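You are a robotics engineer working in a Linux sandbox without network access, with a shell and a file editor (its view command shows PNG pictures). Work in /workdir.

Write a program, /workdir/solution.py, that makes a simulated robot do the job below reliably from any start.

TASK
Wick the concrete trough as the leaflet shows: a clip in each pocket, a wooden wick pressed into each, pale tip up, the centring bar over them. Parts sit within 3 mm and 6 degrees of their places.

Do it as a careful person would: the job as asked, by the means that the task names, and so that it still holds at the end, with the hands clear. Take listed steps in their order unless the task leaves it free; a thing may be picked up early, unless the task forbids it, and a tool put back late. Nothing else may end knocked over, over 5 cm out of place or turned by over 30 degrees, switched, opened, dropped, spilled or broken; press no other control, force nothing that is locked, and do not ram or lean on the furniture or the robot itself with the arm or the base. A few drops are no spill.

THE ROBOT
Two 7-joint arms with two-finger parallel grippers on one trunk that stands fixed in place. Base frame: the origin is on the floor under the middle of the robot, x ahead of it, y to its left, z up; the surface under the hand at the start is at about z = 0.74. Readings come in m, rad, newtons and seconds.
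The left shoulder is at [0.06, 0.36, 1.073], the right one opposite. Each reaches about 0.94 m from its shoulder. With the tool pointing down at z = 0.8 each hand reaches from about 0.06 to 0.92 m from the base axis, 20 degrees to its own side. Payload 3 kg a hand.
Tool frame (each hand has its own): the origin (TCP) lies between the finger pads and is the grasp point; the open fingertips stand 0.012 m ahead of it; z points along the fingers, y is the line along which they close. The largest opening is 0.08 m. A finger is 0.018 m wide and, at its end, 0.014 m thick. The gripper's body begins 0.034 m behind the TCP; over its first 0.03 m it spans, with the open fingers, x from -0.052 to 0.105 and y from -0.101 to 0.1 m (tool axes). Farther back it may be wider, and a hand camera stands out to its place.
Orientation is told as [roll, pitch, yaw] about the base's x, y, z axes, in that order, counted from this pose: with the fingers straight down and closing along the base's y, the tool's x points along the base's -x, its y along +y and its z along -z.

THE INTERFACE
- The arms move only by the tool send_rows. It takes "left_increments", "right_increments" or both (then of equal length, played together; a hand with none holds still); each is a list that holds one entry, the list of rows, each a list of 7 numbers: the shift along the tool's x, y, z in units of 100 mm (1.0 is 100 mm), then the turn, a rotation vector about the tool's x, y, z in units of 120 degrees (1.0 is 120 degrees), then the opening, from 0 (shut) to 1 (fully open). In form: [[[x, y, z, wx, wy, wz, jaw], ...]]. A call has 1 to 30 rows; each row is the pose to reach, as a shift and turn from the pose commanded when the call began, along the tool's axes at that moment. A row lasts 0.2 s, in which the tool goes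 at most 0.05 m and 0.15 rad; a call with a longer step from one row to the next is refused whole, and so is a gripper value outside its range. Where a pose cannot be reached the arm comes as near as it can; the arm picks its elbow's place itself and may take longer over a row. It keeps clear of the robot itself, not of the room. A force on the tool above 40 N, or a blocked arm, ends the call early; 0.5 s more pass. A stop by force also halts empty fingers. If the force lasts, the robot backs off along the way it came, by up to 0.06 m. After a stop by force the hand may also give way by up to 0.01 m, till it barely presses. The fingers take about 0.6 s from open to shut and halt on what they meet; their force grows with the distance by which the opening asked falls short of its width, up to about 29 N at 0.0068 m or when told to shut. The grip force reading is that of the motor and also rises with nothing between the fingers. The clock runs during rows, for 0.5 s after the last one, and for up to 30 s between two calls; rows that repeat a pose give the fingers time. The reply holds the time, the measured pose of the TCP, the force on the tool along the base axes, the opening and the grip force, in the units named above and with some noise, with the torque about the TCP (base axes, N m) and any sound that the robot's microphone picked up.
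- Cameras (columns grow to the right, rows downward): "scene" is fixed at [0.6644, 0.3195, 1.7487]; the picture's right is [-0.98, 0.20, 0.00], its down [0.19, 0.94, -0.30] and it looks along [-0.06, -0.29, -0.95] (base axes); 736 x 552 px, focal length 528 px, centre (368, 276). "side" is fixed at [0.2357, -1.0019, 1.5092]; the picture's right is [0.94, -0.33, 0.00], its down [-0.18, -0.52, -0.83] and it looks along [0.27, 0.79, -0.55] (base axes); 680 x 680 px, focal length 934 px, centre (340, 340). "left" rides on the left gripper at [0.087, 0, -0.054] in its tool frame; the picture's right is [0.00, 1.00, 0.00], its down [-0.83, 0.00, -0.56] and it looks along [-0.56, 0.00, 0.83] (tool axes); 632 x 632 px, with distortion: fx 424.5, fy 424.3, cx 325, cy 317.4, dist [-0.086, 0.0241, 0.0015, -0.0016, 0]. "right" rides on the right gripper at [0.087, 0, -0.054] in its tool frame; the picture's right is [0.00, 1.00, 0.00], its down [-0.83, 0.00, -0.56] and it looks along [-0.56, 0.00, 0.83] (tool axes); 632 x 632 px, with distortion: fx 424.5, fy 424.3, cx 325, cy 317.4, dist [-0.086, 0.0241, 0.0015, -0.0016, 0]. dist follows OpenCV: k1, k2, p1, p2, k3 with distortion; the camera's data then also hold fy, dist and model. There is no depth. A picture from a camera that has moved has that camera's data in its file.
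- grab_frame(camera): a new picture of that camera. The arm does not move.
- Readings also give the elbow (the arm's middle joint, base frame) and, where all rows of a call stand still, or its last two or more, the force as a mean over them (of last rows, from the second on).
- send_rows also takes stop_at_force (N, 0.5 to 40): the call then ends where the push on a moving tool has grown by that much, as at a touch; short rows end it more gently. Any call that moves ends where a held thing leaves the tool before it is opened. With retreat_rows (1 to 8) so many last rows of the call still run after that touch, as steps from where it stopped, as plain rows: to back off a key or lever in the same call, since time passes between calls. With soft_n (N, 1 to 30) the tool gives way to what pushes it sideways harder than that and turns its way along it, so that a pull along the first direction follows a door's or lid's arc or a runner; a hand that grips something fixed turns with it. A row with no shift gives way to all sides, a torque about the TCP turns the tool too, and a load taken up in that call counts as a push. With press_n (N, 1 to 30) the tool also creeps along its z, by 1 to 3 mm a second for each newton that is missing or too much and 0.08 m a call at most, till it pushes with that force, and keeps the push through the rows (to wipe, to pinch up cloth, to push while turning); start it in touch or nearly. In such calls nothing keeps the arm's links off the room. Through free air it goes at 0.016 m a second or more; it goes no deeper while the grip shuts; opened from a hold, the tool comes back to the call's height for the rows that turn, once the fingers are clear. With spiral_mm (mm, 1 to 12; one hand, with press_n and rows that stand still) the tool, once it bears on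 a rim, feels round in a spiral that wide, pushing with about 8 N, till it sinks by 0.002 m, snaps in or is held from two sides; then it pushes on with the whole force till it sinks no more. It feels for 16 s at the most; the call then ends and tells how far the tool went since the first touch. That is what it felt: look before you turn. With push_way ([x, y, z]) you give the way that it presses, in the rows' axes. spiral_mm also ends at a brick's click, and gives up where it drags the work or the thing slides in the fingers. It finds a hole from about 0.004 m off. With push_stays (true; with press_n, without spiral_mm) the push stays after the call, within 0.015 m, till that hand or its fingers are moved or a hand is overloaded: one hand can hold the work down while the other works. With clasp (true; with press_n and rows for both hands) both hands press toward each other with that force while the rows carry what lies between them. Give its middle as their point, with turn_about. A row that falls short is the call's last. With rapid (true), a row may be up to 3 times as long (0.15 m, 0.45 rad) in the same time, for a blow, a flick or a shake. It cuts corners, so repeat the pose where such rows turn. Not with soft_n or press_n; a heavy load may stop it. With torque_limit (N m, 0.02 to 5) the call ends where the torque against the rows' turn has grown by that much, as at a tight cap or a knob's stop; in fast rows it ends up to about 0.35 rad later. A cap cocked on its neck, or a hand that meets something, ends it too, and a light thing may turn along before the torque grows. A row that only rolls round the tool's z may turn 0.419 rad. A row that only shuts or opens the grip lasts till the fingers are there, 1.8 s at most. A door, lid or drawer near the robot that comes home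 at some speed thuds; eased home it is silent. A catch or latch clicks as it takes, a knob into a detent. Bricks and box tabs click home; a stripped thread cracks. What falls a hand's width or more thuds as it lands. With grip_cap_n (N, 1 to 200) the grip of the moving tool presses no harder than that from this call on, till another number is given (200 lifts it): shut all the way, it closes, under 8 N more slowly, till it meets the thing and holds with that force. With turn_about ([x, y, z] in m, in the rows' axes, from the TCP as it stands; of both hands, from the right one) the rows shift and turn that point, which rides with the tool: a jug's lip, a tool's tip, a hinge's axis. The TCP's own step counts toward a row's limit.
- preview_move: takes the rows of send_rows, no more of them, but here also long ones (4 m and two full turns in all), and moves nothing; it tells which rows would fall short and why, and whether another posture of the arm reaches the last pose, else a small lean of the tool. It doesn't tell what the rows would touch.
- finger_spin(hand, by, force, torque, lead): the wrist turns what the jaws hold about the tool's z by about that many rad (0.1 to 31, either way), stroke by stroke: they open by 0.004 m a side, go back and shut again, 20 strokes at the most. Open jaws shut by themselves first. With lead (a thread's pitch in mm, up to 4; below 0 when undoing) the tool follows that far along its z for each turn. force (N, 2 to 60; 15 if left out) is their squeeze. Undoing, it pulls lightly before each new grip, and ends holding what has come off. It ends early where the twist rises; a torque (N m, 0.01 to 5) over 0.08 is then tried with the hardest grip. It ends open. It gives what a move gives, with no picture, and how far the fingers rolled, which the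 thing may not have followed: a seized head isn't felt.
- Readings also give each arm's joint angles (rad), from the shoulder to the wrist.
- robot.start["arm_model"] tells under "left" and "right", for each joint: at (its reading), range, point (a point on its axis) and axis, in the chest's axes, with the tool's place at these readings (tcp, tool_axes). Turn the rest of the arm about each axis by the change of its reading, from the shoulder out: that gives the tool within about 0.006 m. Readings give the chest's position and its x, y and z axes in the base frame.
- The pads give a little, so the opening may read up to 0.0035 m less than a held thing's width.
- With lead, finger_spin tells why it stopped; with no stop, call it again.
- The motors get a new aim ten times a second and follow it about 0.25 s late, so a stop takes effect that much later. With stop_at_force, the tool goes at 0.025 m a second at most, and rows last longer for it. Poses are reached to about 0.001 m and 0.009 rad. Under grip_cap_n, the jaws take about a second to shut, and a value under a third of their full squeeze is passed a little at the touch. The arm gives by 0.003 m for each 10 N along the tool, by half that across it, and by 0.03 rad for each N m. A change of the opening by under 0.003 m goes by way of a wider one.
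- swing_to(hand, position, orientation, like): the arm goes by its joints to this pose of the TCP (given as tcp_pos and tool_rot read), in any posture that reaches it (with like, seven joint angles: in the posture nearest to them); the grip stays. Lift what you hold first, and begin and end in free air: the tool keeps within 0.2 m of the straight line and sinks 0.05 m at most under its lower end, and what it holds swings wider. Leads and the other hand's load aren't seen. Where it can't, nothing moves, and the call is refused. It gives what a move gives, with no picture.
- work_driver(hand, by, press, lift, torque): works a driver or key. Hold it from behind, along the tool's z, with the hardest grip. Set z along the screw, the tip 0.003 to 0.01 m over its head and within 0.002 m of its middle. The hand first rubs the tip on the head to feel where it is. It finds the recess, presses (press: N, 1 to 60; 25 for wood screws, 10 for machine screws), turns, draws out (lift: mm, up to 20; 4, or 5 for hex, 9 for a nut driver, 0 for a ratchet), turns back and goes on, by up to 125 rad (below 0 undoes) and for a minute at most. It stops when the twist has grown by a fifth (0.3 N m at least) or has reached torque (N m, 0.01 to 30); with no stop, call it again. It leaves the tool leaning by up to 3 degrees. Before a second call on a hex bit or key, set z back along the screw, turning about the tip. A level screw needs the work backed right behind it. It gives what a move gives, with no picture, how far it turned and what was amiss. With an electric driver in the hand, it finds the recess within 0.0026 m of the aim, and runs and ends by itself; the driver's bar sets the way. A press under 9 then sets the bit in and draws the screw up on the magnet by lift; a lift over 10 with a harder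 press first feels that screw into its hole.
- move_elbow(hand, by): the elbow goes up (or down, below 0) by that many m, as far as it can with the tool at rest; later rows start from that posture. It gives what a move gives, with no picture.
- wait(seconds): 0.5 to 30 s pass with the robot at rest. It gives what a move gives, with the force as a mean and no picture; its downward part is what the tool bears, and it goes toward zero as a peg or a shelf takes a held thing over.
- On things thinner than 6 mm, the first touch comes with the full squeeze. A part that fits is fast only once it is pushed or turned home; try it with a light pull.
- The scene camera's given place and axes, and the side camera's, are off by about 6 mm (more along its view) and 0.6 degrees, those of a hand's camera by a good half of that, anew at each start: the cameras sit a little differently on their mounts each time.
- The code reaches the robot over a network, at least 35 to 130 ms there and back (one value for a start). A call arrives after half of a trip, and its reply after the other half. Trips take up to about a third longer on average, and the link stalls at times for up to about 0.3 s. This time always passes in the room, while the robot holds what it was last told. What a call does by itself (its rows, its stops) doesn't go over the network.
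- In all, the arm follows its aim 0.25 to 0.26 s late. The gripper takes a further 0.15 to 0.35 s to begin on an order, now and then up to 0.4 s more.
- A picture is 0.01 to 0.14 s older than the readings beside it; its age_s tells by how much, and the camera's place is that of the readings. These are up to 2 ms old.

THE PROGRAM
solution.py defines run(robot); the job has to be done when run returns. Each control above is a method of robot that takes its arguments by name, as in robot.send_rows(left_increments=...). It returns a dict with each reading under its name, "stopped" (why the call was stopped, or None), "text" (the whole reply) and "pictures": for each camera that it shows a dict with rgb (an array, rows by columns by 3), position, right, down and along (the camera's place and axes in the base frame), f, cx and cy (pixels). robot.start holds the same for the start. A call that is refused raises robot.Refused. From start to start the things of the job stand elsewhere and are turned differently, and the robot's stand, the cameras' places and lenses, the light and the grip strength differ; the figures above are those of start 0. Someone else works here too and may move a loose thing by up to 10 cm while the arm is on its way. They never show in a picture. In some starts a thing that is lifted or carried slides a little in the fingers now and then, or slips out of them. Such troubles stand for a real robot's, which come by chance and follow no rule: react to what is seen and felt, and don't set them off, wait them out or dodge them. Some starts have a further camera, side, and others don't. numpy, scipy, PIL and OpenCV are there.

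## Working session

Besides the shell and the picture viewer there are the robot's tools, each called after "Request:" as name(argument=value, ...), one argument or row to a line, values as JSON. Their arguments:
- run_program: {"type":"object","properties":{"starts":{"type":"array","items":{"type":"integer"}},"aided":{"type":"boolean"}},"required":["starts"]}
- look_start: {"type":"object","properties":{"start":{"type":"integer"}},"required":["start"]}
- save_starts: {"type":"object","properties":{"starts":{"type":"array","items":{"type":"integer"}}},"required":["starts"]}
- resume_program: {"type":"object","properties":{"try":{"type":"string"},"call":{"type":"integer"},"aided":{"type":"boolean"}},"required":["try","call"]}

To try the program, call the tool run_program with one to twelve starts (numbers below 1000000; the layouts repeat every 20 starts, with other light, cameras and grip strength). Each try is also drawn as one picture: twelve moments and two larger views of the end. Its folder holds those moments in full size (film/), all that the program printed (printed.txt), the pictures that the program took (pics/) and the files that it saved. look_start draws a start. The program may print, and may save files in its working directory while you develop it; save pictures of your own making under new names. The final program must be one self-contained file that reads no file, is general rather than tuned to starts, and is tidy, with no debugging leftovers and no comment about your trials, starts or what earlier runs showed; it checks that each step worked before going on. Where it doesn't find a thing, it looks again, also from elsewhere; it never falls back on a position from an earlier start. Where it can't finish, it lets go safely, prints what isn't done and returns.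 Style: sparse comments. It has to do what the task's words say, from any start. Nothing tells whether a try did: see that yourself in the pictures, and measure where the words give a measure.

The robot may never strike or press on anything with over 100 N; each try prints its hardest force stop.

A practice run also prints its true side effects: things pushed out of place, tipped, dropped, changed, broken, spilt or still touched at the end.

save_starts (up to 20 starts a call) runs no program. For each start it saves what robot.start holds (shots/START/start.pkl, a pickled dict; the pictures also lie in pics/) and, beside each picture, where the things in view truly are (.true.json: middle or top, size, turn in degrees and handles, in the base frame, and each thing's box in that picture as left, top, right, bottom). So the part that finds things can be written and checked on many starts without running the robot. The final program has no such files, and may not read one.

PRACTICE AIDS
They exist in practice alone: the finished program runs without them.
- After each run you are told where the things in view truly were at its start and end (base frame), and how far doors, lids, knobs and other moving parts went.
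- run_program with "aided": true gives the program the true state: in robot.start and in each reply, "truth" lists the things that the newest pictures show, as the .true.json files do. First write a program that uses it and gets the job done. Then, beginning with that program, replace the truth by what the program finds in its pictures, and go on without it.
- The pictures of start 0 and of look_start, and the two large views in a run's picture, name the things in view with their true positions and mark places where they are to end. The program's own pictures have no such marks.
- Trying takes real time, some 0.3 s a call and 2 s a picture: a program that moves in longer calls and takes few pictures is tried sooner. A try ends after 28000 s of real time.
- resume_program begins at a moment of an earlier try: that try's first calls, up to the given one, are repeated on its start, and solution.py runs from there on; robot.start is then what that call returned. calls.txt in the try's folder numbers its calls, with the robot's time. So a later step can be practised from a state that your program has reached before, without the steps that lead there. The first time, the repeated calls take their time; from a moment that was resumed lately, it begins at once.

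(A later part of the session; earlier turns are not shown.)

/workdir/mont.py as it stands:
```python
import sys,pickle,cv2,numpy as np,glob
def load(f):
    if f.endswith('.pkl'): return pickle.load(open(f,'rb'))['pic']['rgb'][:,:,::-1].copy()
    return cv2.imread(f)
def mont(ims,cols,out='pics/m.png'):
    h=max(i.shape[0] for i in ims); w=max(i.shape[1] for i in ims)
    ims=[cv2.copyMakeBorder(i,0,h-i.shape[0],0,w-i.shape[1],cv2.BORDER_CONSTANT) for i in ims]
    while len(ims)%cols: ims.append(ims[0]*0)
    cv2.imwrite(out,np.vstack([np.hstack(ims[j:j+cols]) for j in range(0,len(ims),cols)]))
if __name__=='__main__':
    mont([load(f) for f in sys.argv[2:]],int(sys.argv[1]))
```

View /workdir/pics/a.png

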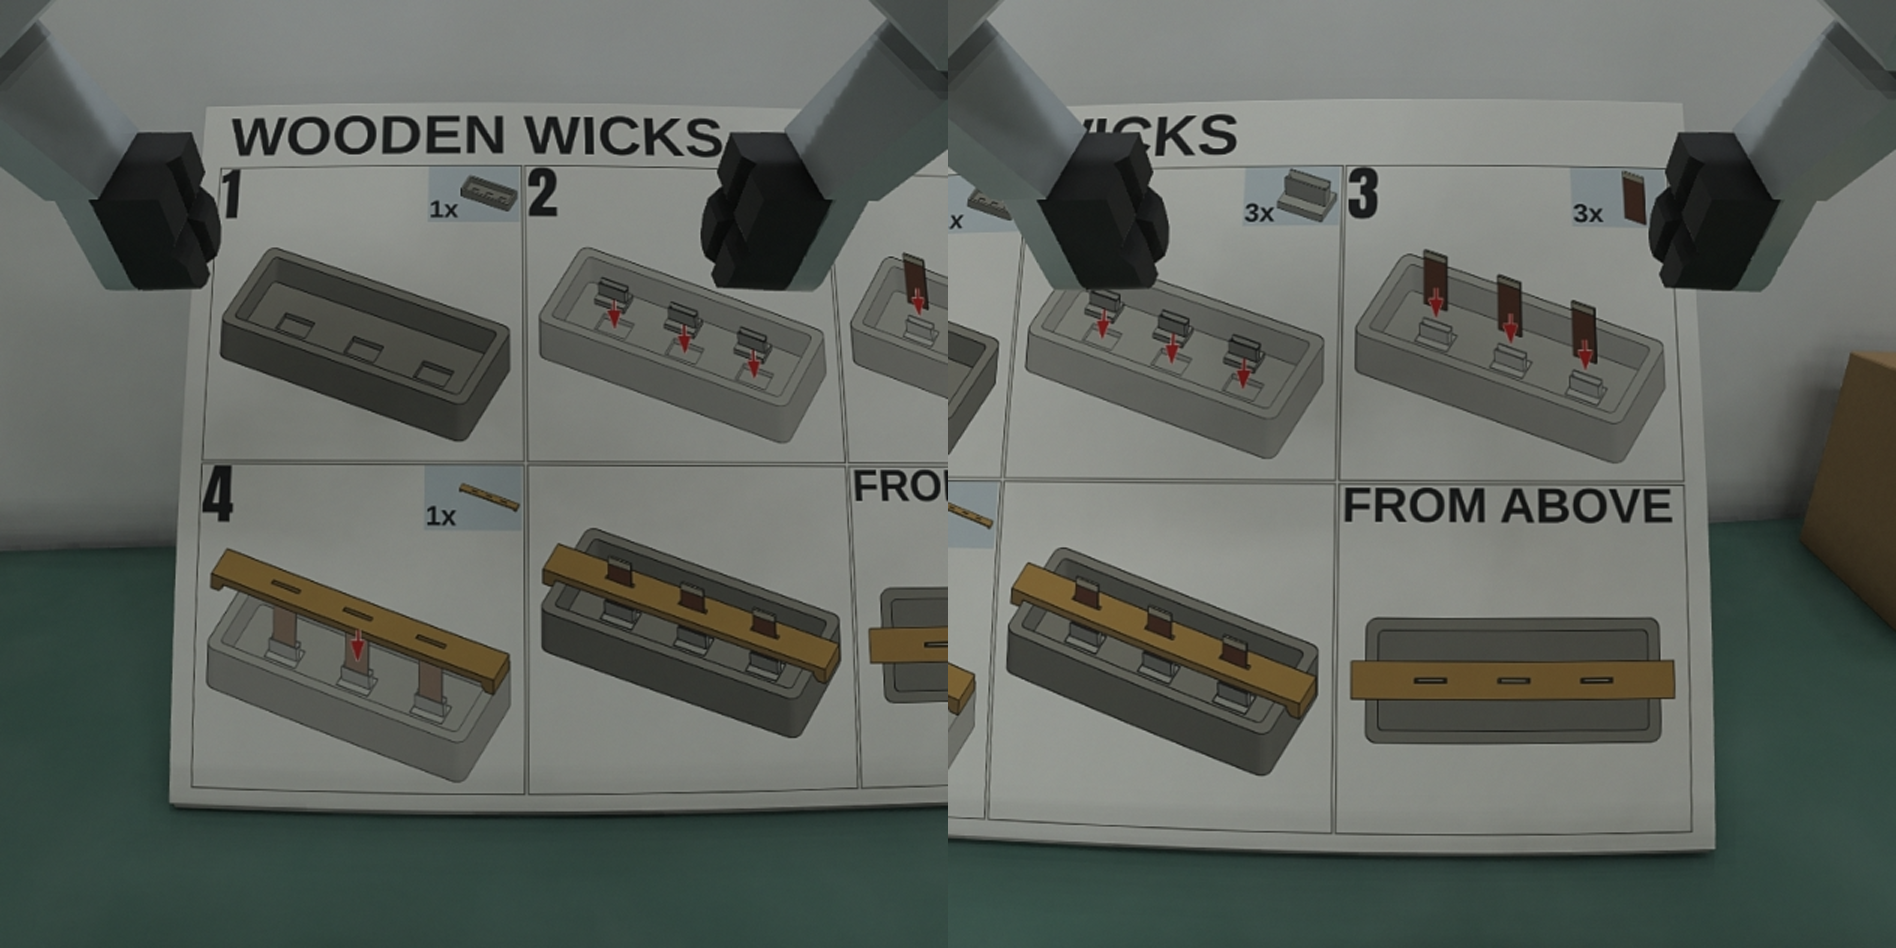

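View /workdir/pics/b.png

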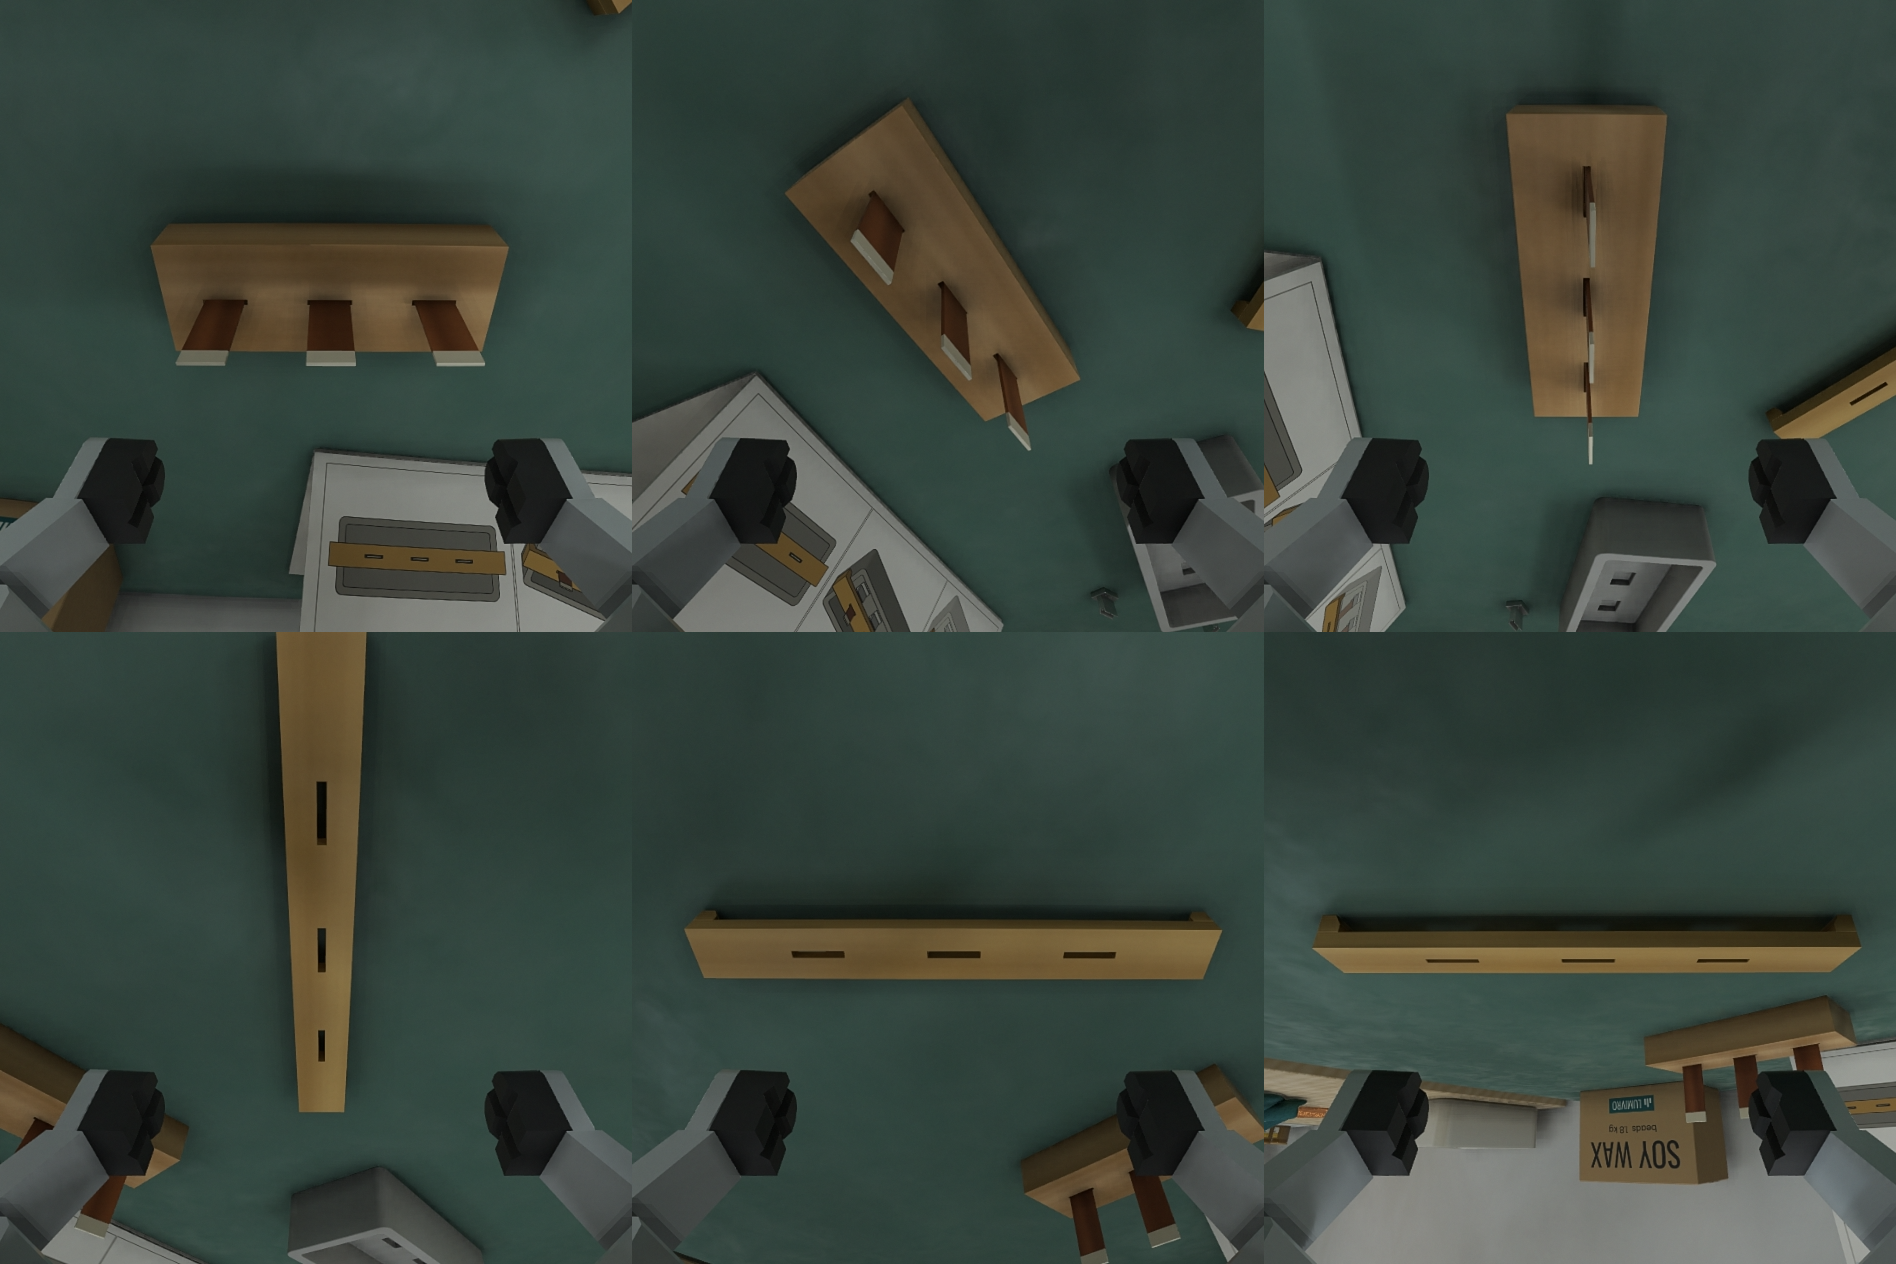

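View /workdir/pics/c.png

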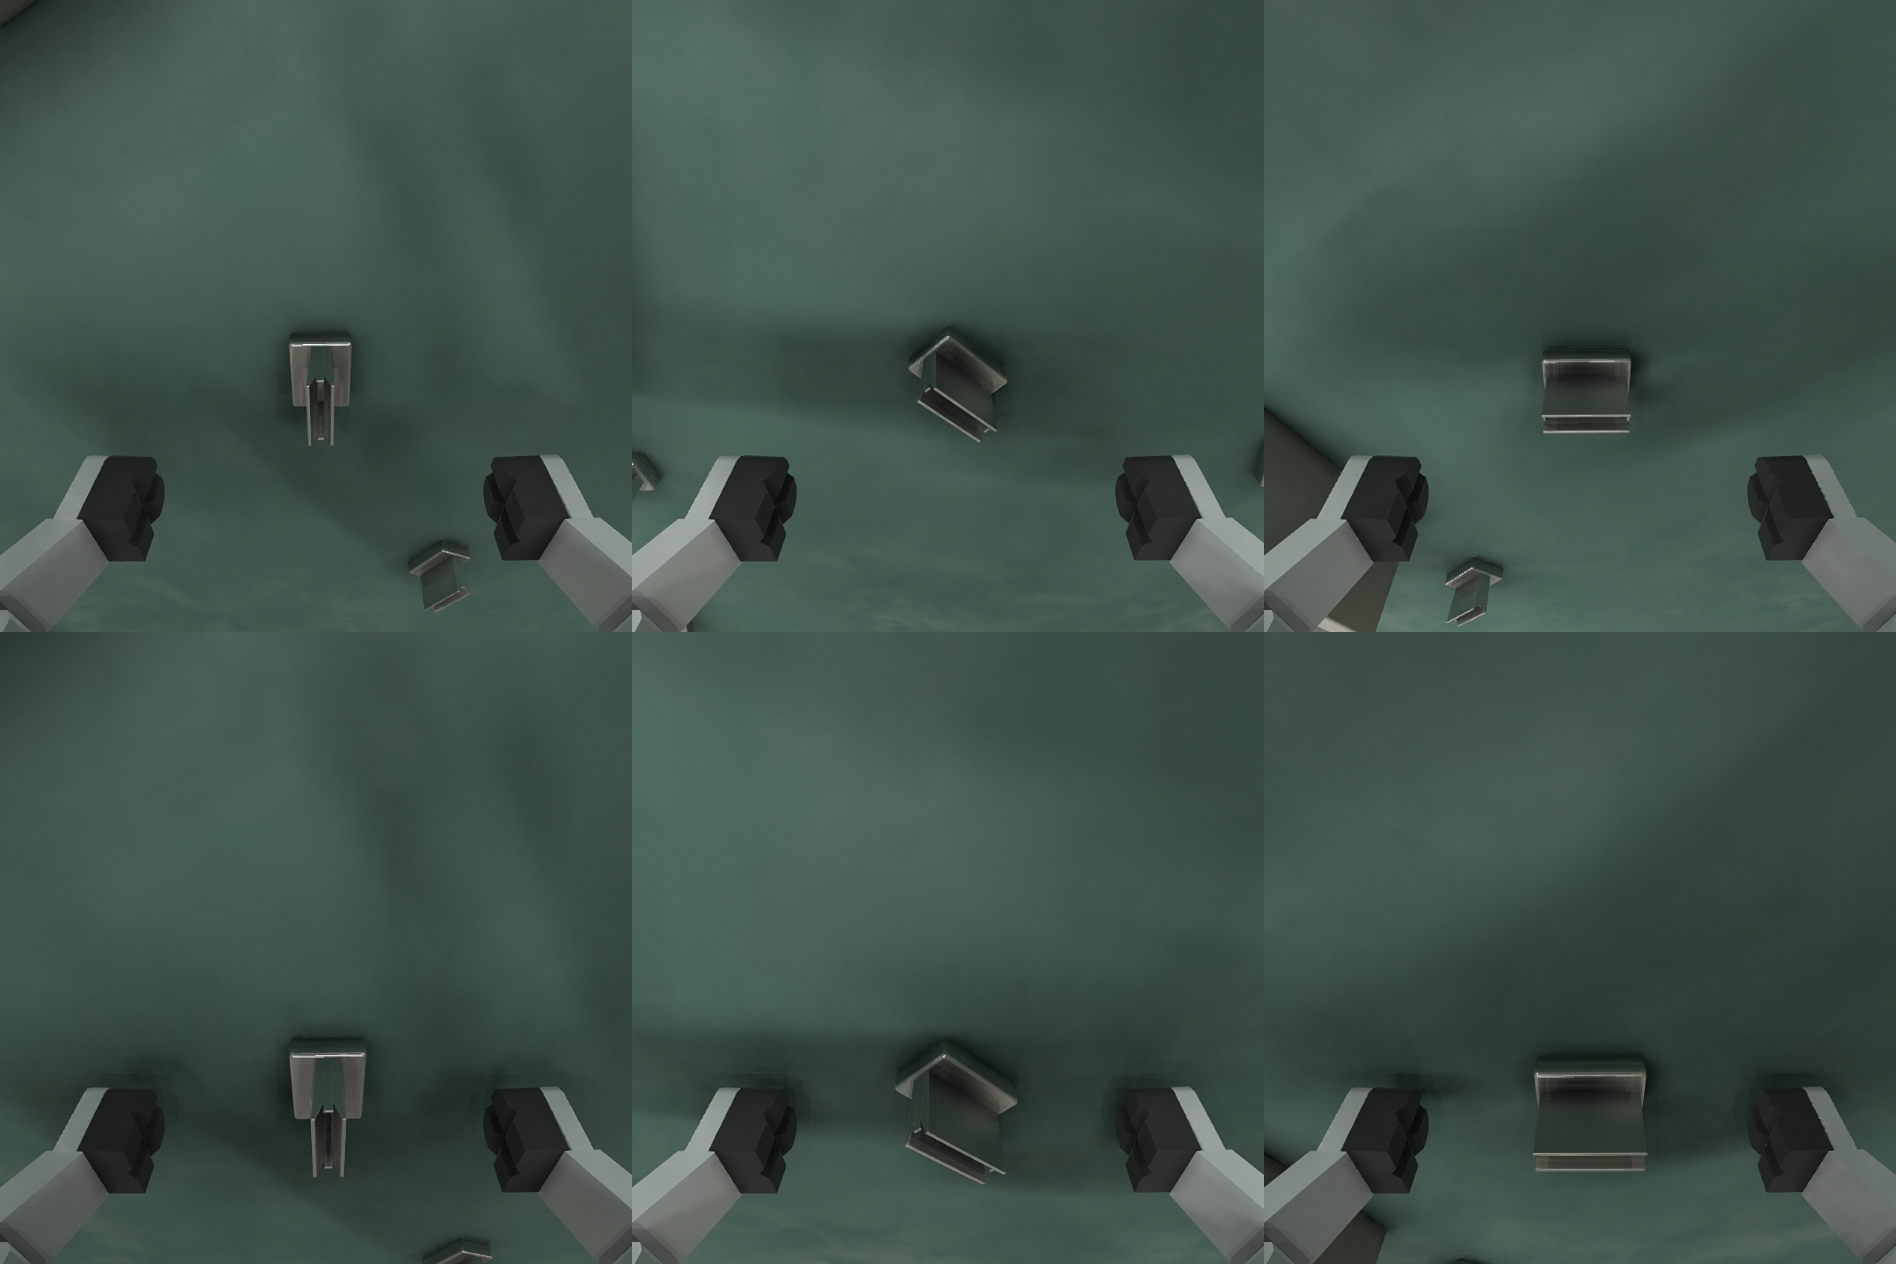

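View /workdir/pics/d.png

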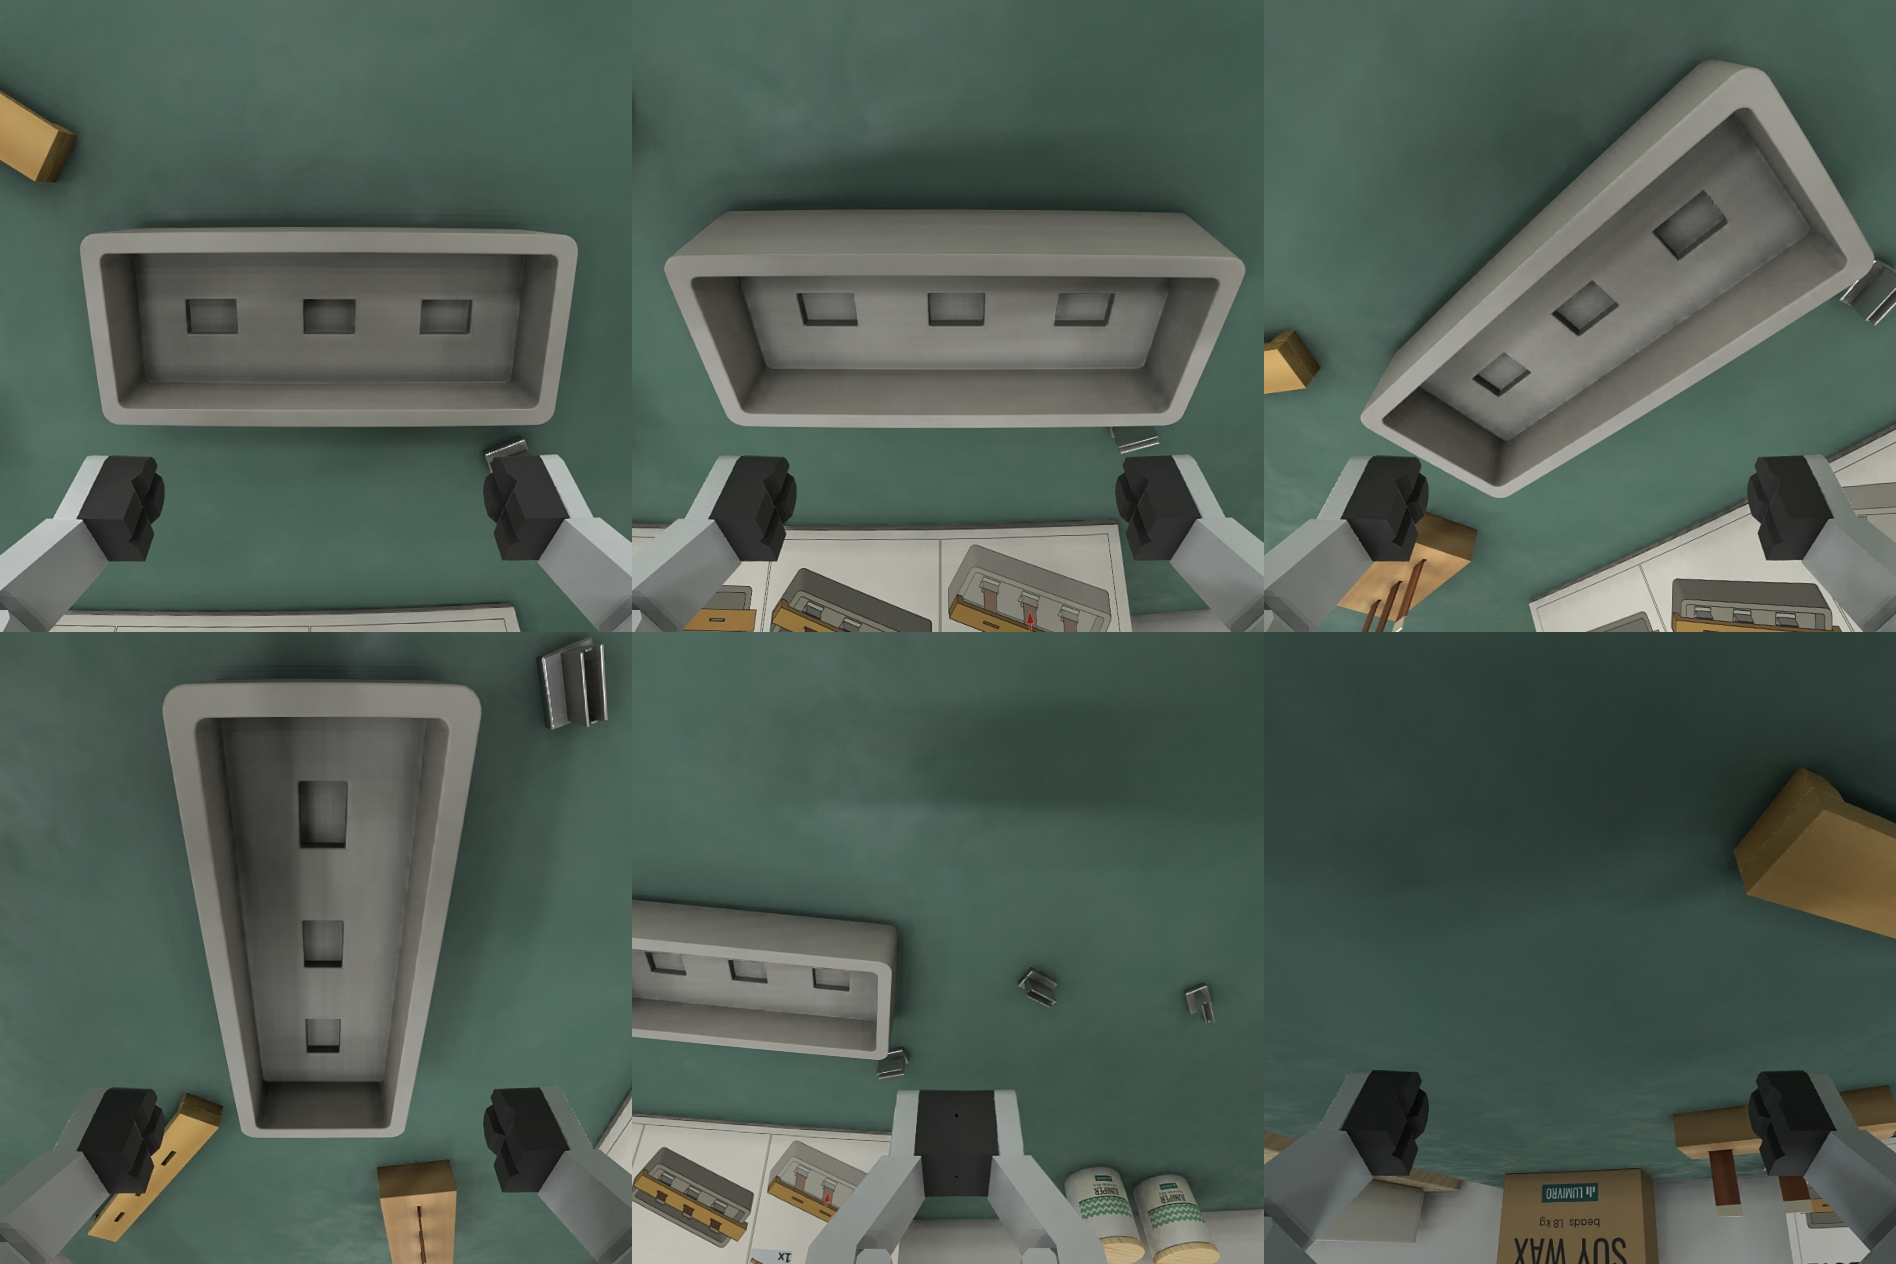

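```bash
cd /workdir; R=runs/002_start0; python3 -c "
from mont import *
from scipy.spatial.transform import Rotation as Rot
R='$R'
def z(n,x,y,s=80,k=4): return cv2.convertScaleAbs(cv2.resize(load(f'{R}/{n}.pkl')[y-s:y+s,x-s:x+s],None,fx=k,fy=k,interpolation=cv2.INTER_CUBIC),alpha=1.8)
mont([z('clipn0',328,475),z('clipn1',325,480),z('clipn2',325,480),z('tr3',550,80),z('clipn0',120,505),z('shut',325,510)],3,'pics/a.png')
import os
for f in sorted(glob.glob(R+'/*.pkl'),key=os.path.getmtime):
    d=pickle.load(open(f,'rb')); s=d['side']; p=d['pic']; l=d['last']
    Rc=np.c_[p['right'],p['down'],p['along']]; Rt=Rot.from_euler('xyz',l[s+'_tool_rot']).as_matrix()@np.diag([-1,1,-1])
    print(f[-12:],s,(Rt.T@(p['position']-l[s+'_tcp_pos'])*1e3).round(1),(Rt.T@Rc).T.round(4).ravel(),p['age_s'])
for i in range(8):
  l=pickle.load(open(f'shots/{i}/start.pkl','rb'))
  for s in 'left','right':
    p=l['pictures'][s];m=l['arm_model'][s]
    Rc=np.c_[p['right'],p['down'],p['along']]; Rt=np.diag([-1,1,-1]); C=np.array(l['chest axes']).T
    print(i,s,(Rt.T@(p['position']-l[s+'_tcp_pos'])*1e3).round(1),((C@m['tcp']+l['chest position']-l[s+'_tcp_pos'])*1e3).round(1),(Rt.T@Rc).T.round(4).ravel(),p['cx'],p['cy'],p['fy'],p['dist'])
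"
```

```text
rt0/leaf.pkl right [ 87.    0.2 -53.7] [-6.000e-04  1.000e+00 -6.000e-04 -8.279e-01 -8.000e-04 -5.609e-01
 -5.608e-01  2.000e-04  8.279e-01] 0.043
t0/leaf0.pkl right [ 87.2   0.2 -53.6] [-6.000e-04  1.000e+00 -7.000e-04 -8.277e-01 -9.000e-04 -5.611e-01
 -5.611e-01  2.000e-04  8.277e-01] 0.032
t0/leaf1.pkl right [ 86.5   0.6 -53.7] [-7.000e-04  1.000e+00 -1.000e-03 -8.274e-01 -1.200e-03 -5.615e-01
 -5.615e-01  4.000e-04  8.275e-01] 0.044
0/block0.pkl right [ 87.    0.6 -53.6] [-5.000e-04  1.000e+00 -1.500e-03 -8.274e-01 -1.200e-03 -5.615e-01
 -5.615e-01  1.000e-03  8.275e-01] 0.042
0/block1.pkl right [ 86.7   0.2 -53.7] [ 1.300e-03  1.000e+00 -8.000e-04 -8.266e-01  6.000e-04 -5.628e-01
 -5.627e-01  1.400e-03  8.266e-01] 0.021
0/block2.pkl right [ 86.    0.4 -53.4] [-1.200e-03  1.000e+00 -1.000e-04 -8.255e-01 -9.000e-04 -5.645e-01
 -5.645e-01 -7.000e-04  8.254e-01] 0.021
rt0/bar0.pkl right [ 86.4   0.3 -53.6] [ 2.100e-03  9.999e-01 -2.200e-03 -8.273e-01  5.000e-04 -5.617e-01
 -5.618e-01  3.000e-03  8.273e-01] 0.04
rt0/bar1.pkl right [ 87.1   0.1 -53.8] [ 0.000e+00  1.000e+00 -1.200e-03 -8.281e-01 -6.000e-04 -5.606e-01
 -5.605e-01  1.000e-03  8.281e-01] 0.025
rt0/bar2.pkl right [ 87.5   0.2 -54.3] [ 8.000e-04  1.000e+00  7.000e-04 -8.283e-01  1.100e-03 -5.604e-01
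 -5.604e-01 -1.000e-04  8.282e-01] 0.044
rt0/bar3.pkl right [ 86.8   0.3 -53.5] [-8.000e-04  1.000e+00 -6.000e-04 -8.277e-01 -1.100e-03 -5.612e-01
 -5.612e-01  0.000e+00  8.277e-01] 0.036
t0/clip0.pkl left [ 86.3   0.8 -53.4] [-1.800e-03  1.000e+00 -1.700e-03 -8.260e-01 -2.600e-03 -5.637e-01
 -5.636e-01  4.000e-04  8.260e-01] 0.033
0/clipn0.pkl left [ 86.3   0.8 -53.3] [-2.000e-04  1.000e+00 -2.500e-03 -8.270e-01 -1.500e-03 -5.623e-01
 -5.623e-01  2.000e-03  8.270e-01] 0.043
t0/clip1.pkl left [ 86.8   0.7 -53.6] [ 3.000e-04  1.000e+00 -8.000e-04 -8.272e-01 -2.000e-04 -5.618e-01
 -5.618e-01  9.000e-04  8.273e-01] 0.039
0/clipn1.pkl left [ 87.1   0.9 -53.4] [-0.0013  1.0001 -0.0027 -0.8265 -0.0026 -0.563  -0.5629  0.0016  0.8265] 0.032
t0/clip2.pkl left [ 87.4   0.4 -53.5] [ 1.400e-03  1.000e+00 -2.000e-04 -8.271e-01  1.100e-03 -5.621e-01
 -5.621e-01  9.000e-04  8.271e-01] 0.041
0/clipn2.pkl left [ 87.3   0.3 -53.8] [-6.000e-04  1.000e+00 -9.000e-04 -8.281e-01 -1.000e-03 -5.606e-01
 -5.605e-01  4.000e-04  8.281e-01] 0.044
art0/tr0.pkl left [ 87.2   0.8 -53.6] [ 8.000e-04  1.000e+00 -9.000e-04 -8.274e-01  2.000e-04 -5.617e-01
 -5.617e-01  1.200e-03  8.274e-01] 0.039
art0/tr1.pkl left [ 87.3   0.9 -53.6] [-1.000e-04  1.000e+00 -2.300e-03 -8.277e-01 -1.400e-03 -5.611e-01
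 -5.611e-01  1.800e-03  8.278e-01] 0.015
art0/tr2.pkl left [ 87.5   0.4 -53.6] [ 2.0000e-04  1.0001e+00 -6.0000e-04 -8.2750e-01 -1.0000e-04 -5.6130e-01
 -5.6140e-01  5.0000e-04  8.2750e-01] 0.035
art0/tr3.pkl left [ 87.5  -0.4 -53.9] [ 5.000e-04  1.000e+00  1.500e-03 -8.281e-01  1.200e-03 -5.606e-01
 -5.605e-01 -9.000e-04  8.281e-01] 0.037
rt0/shut.pkl left [ 86.7   0.6 -53.3] [ 8.000e-04  1.000e+00 -1.600e-03 -8.272e-01 -3.000e-04 -5.619e-01
 -5.620e-01  1.800e-03  8.272e-01] 0.022
0 left [ 86.8   1.  -53.9] [ 0.  -0.   0.3] [-4.000e-04  1.000e+00 -1.600e-03 -8.274e-01 -1.300e-03 -5.615e-01
 -5.615e-01  1.000e-03  8.274e-01] 325.0 317.4 424.3 [-0.086   0.0241  0.0015 -0.0016  0.    ]
0 right [ 86.9   0.3 -53.5] [ 0.1 -0.  -0.1] [-2.000e-04  1.000e+00 -1.600e-03 -8.275e-01 -1.100e-03 -5.614e-01
 -5.614e-01  1.200e-03  8.275e-01] 325.0 317.4 424.3 [-0.086   0.0241  0.0015 -0.0016  0.    ]
1 left [ 85.6   0.4 -53.5] [-0.1 -0.3 -0.2] [-3.000e-04  1.000e+00 -1.000e-03 -8.273e-01 -7.000e-04 -5.618e-01
 -5.618e-01  7.000e-04  8.273e-01] 325.0 317.4 424.3 [-0.086   0.0241  0.0015 -0.0016  0.    ]
1 right [ 85.8   0.4 -53.6] [ 0.1 -0.2 -0.1] [-1.000e-04  1.000e+00 -9.000e-04 -8.273e-01 -6.000e-04 -5.618e-01
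 -5.618e-01  8.000e-04  8.273e-01] 325.0 317.4 424.3 [-0.086   0.0241  0.0015 -0.0016  0.    ]
2 left [ 87.3  -0.2 -53.9] [0.  0.4 0.3] [-1.100e-03  1.000e+00  2.000e-03 -8.284e-01  2.000e-04 -5.602e-01
 -5.602e-01 -2.300e-03  8.284e-01] 325.0 317.4 424.3 [-0.086   0.0241  0.0015 -0.0016  0.    ]
2 right [ 86.8  -0.2 -53.7] [0.1 0.2 0.3] [ 6.000e-04  1.000e+00  2.300e-03 -8.278e-01  1.700e-03 -5.611e-01
 -5.611e-01 -1.500e-03  8.278e-01] 325.0 317.4 424.3 [-0.086   0.0241  0.0015 -0.0016  0.    ]
3 left [ 85.9   0.7 -53.6] [-0.1  0.1  0. ] [-3.000e-04  1.000e+00  7.000e-04 -8.270e-01  2.000e-04 -5.621e-01
 -5.621e-01 -8.000e-04  8.270e-01] 325.0 317.4 424.3 [-0.086   0.0241  0.0015 -0.0016  0.    ]
3 right [ 86.1   0.3 -53.7] [ 0.  -0.2  0.1] [-1.000e-04  1.000e+00  9.000e-04 -8.269e-01  5.000e-04 -5.624e-01
 -5.624e-01 -8.000e-04  8.269e-01] 325.0 317.4 424.3 [-0.086   0.0241  0.0015 -0.0016  0.    ]
4 left [ 87.    0.7 -53.8] [ 0.  -0.3  0.2] [-8.000e-04  1.000e+00  5.000e-04 -8.267e-01 -3.000e-04 -5.627e-01
 -5.627e-01 -9.000e-04  8.267e-01] 325.0 317.4 424.3 [-0.086   0.0241  0.0015 -0.0016  0.    ]
4 right [ 86.8   0.3 -53.7] [ 0.1 -0.2  0.2] [-9.000e-04  1.000e+00  8.000e-04 -8.267e-01 -2.000e-04 -5.625e-01
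 -5.625e-01 -1.100e-03  8.267e-01] 325.0 317.4 424.3 [-0.086   0.0241  0.0015 -0.0016  0.    ]
5 left [ 87.3   0.9 -53.8] [-0.2  0.1  0.1] [-1.100e-03  1.000e+00 -5.000e-04 -8.276e-01 -1.300e-03 -5.613e-01
 -5.613e-01 -2.000e-04  8.276e-01] 325.0 317.4 424.3 [-0.086   0.0241  0.0015 -0.0016  0.    ]
5 right [ 87.    0.4 -53.6] [-0.   0.1  0.1] [-1.200e-03  1.000e+00 -3.000e-04 -8.277e-01 -1.100e-03 -5.612e-01
 -5.612e-01 -4.000e-04  8.277e-01] 325.0 317.4 424.3 [-0.086   0.0241  0.0015 -0.0016  0.    ]
6 left [ 86.6   0.9 -53.7] [ 0.1 -0.3  0. ] [ 1.000e-03  1.000e+00  1.000e-04 -8.276e-01  8.000e-04 -5.614e-01
 -5.614e-01  5.000e-04  8.276e-01] 325.0 317.4 424.3 [-0.086   0.0241  0.0015 -0.0016  0.    ]
6 right [ 86.5   0.8 -53.5] [ 0.2 -0.1  0.1] [ 6.000e-04  1.000e+00  5.000e-04 -8.275e-01  7.000e-04 -5.614e-01
 -5.614e-01 -1.000e-04  8.275e-01] 325.0 317.4 424.3 [-0.086   0.0241  0.0015 -0.0016  0.    ]
7 left [ 87.4  -0.4 -53.3] [-0.1  0.3  0. ] [ 6.000e-04  1.000e+00 -9.000e-04 -8.268e-01 -1.000e-04 -5.626e-01
 -5.626e-01  1.100e-03  8.268e-01] 325.0 317.4 424.3 [-0.086   0.0241  0.0015 -0.0016  0.    ]
7 right [ 87.1  -0.2 -53.7] [-0.1  0.3  0.1] [ 7.000e-04  1.000e+00 -5.000e-04 -8.269e-01  3.000e-04 -5.624e-01
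 -5.624e-01  8.000e-04  8.269e-01] 325.0 317.4 424.3 [-0.086   0.0241  0.0015 -0.0016  0.    ]
```

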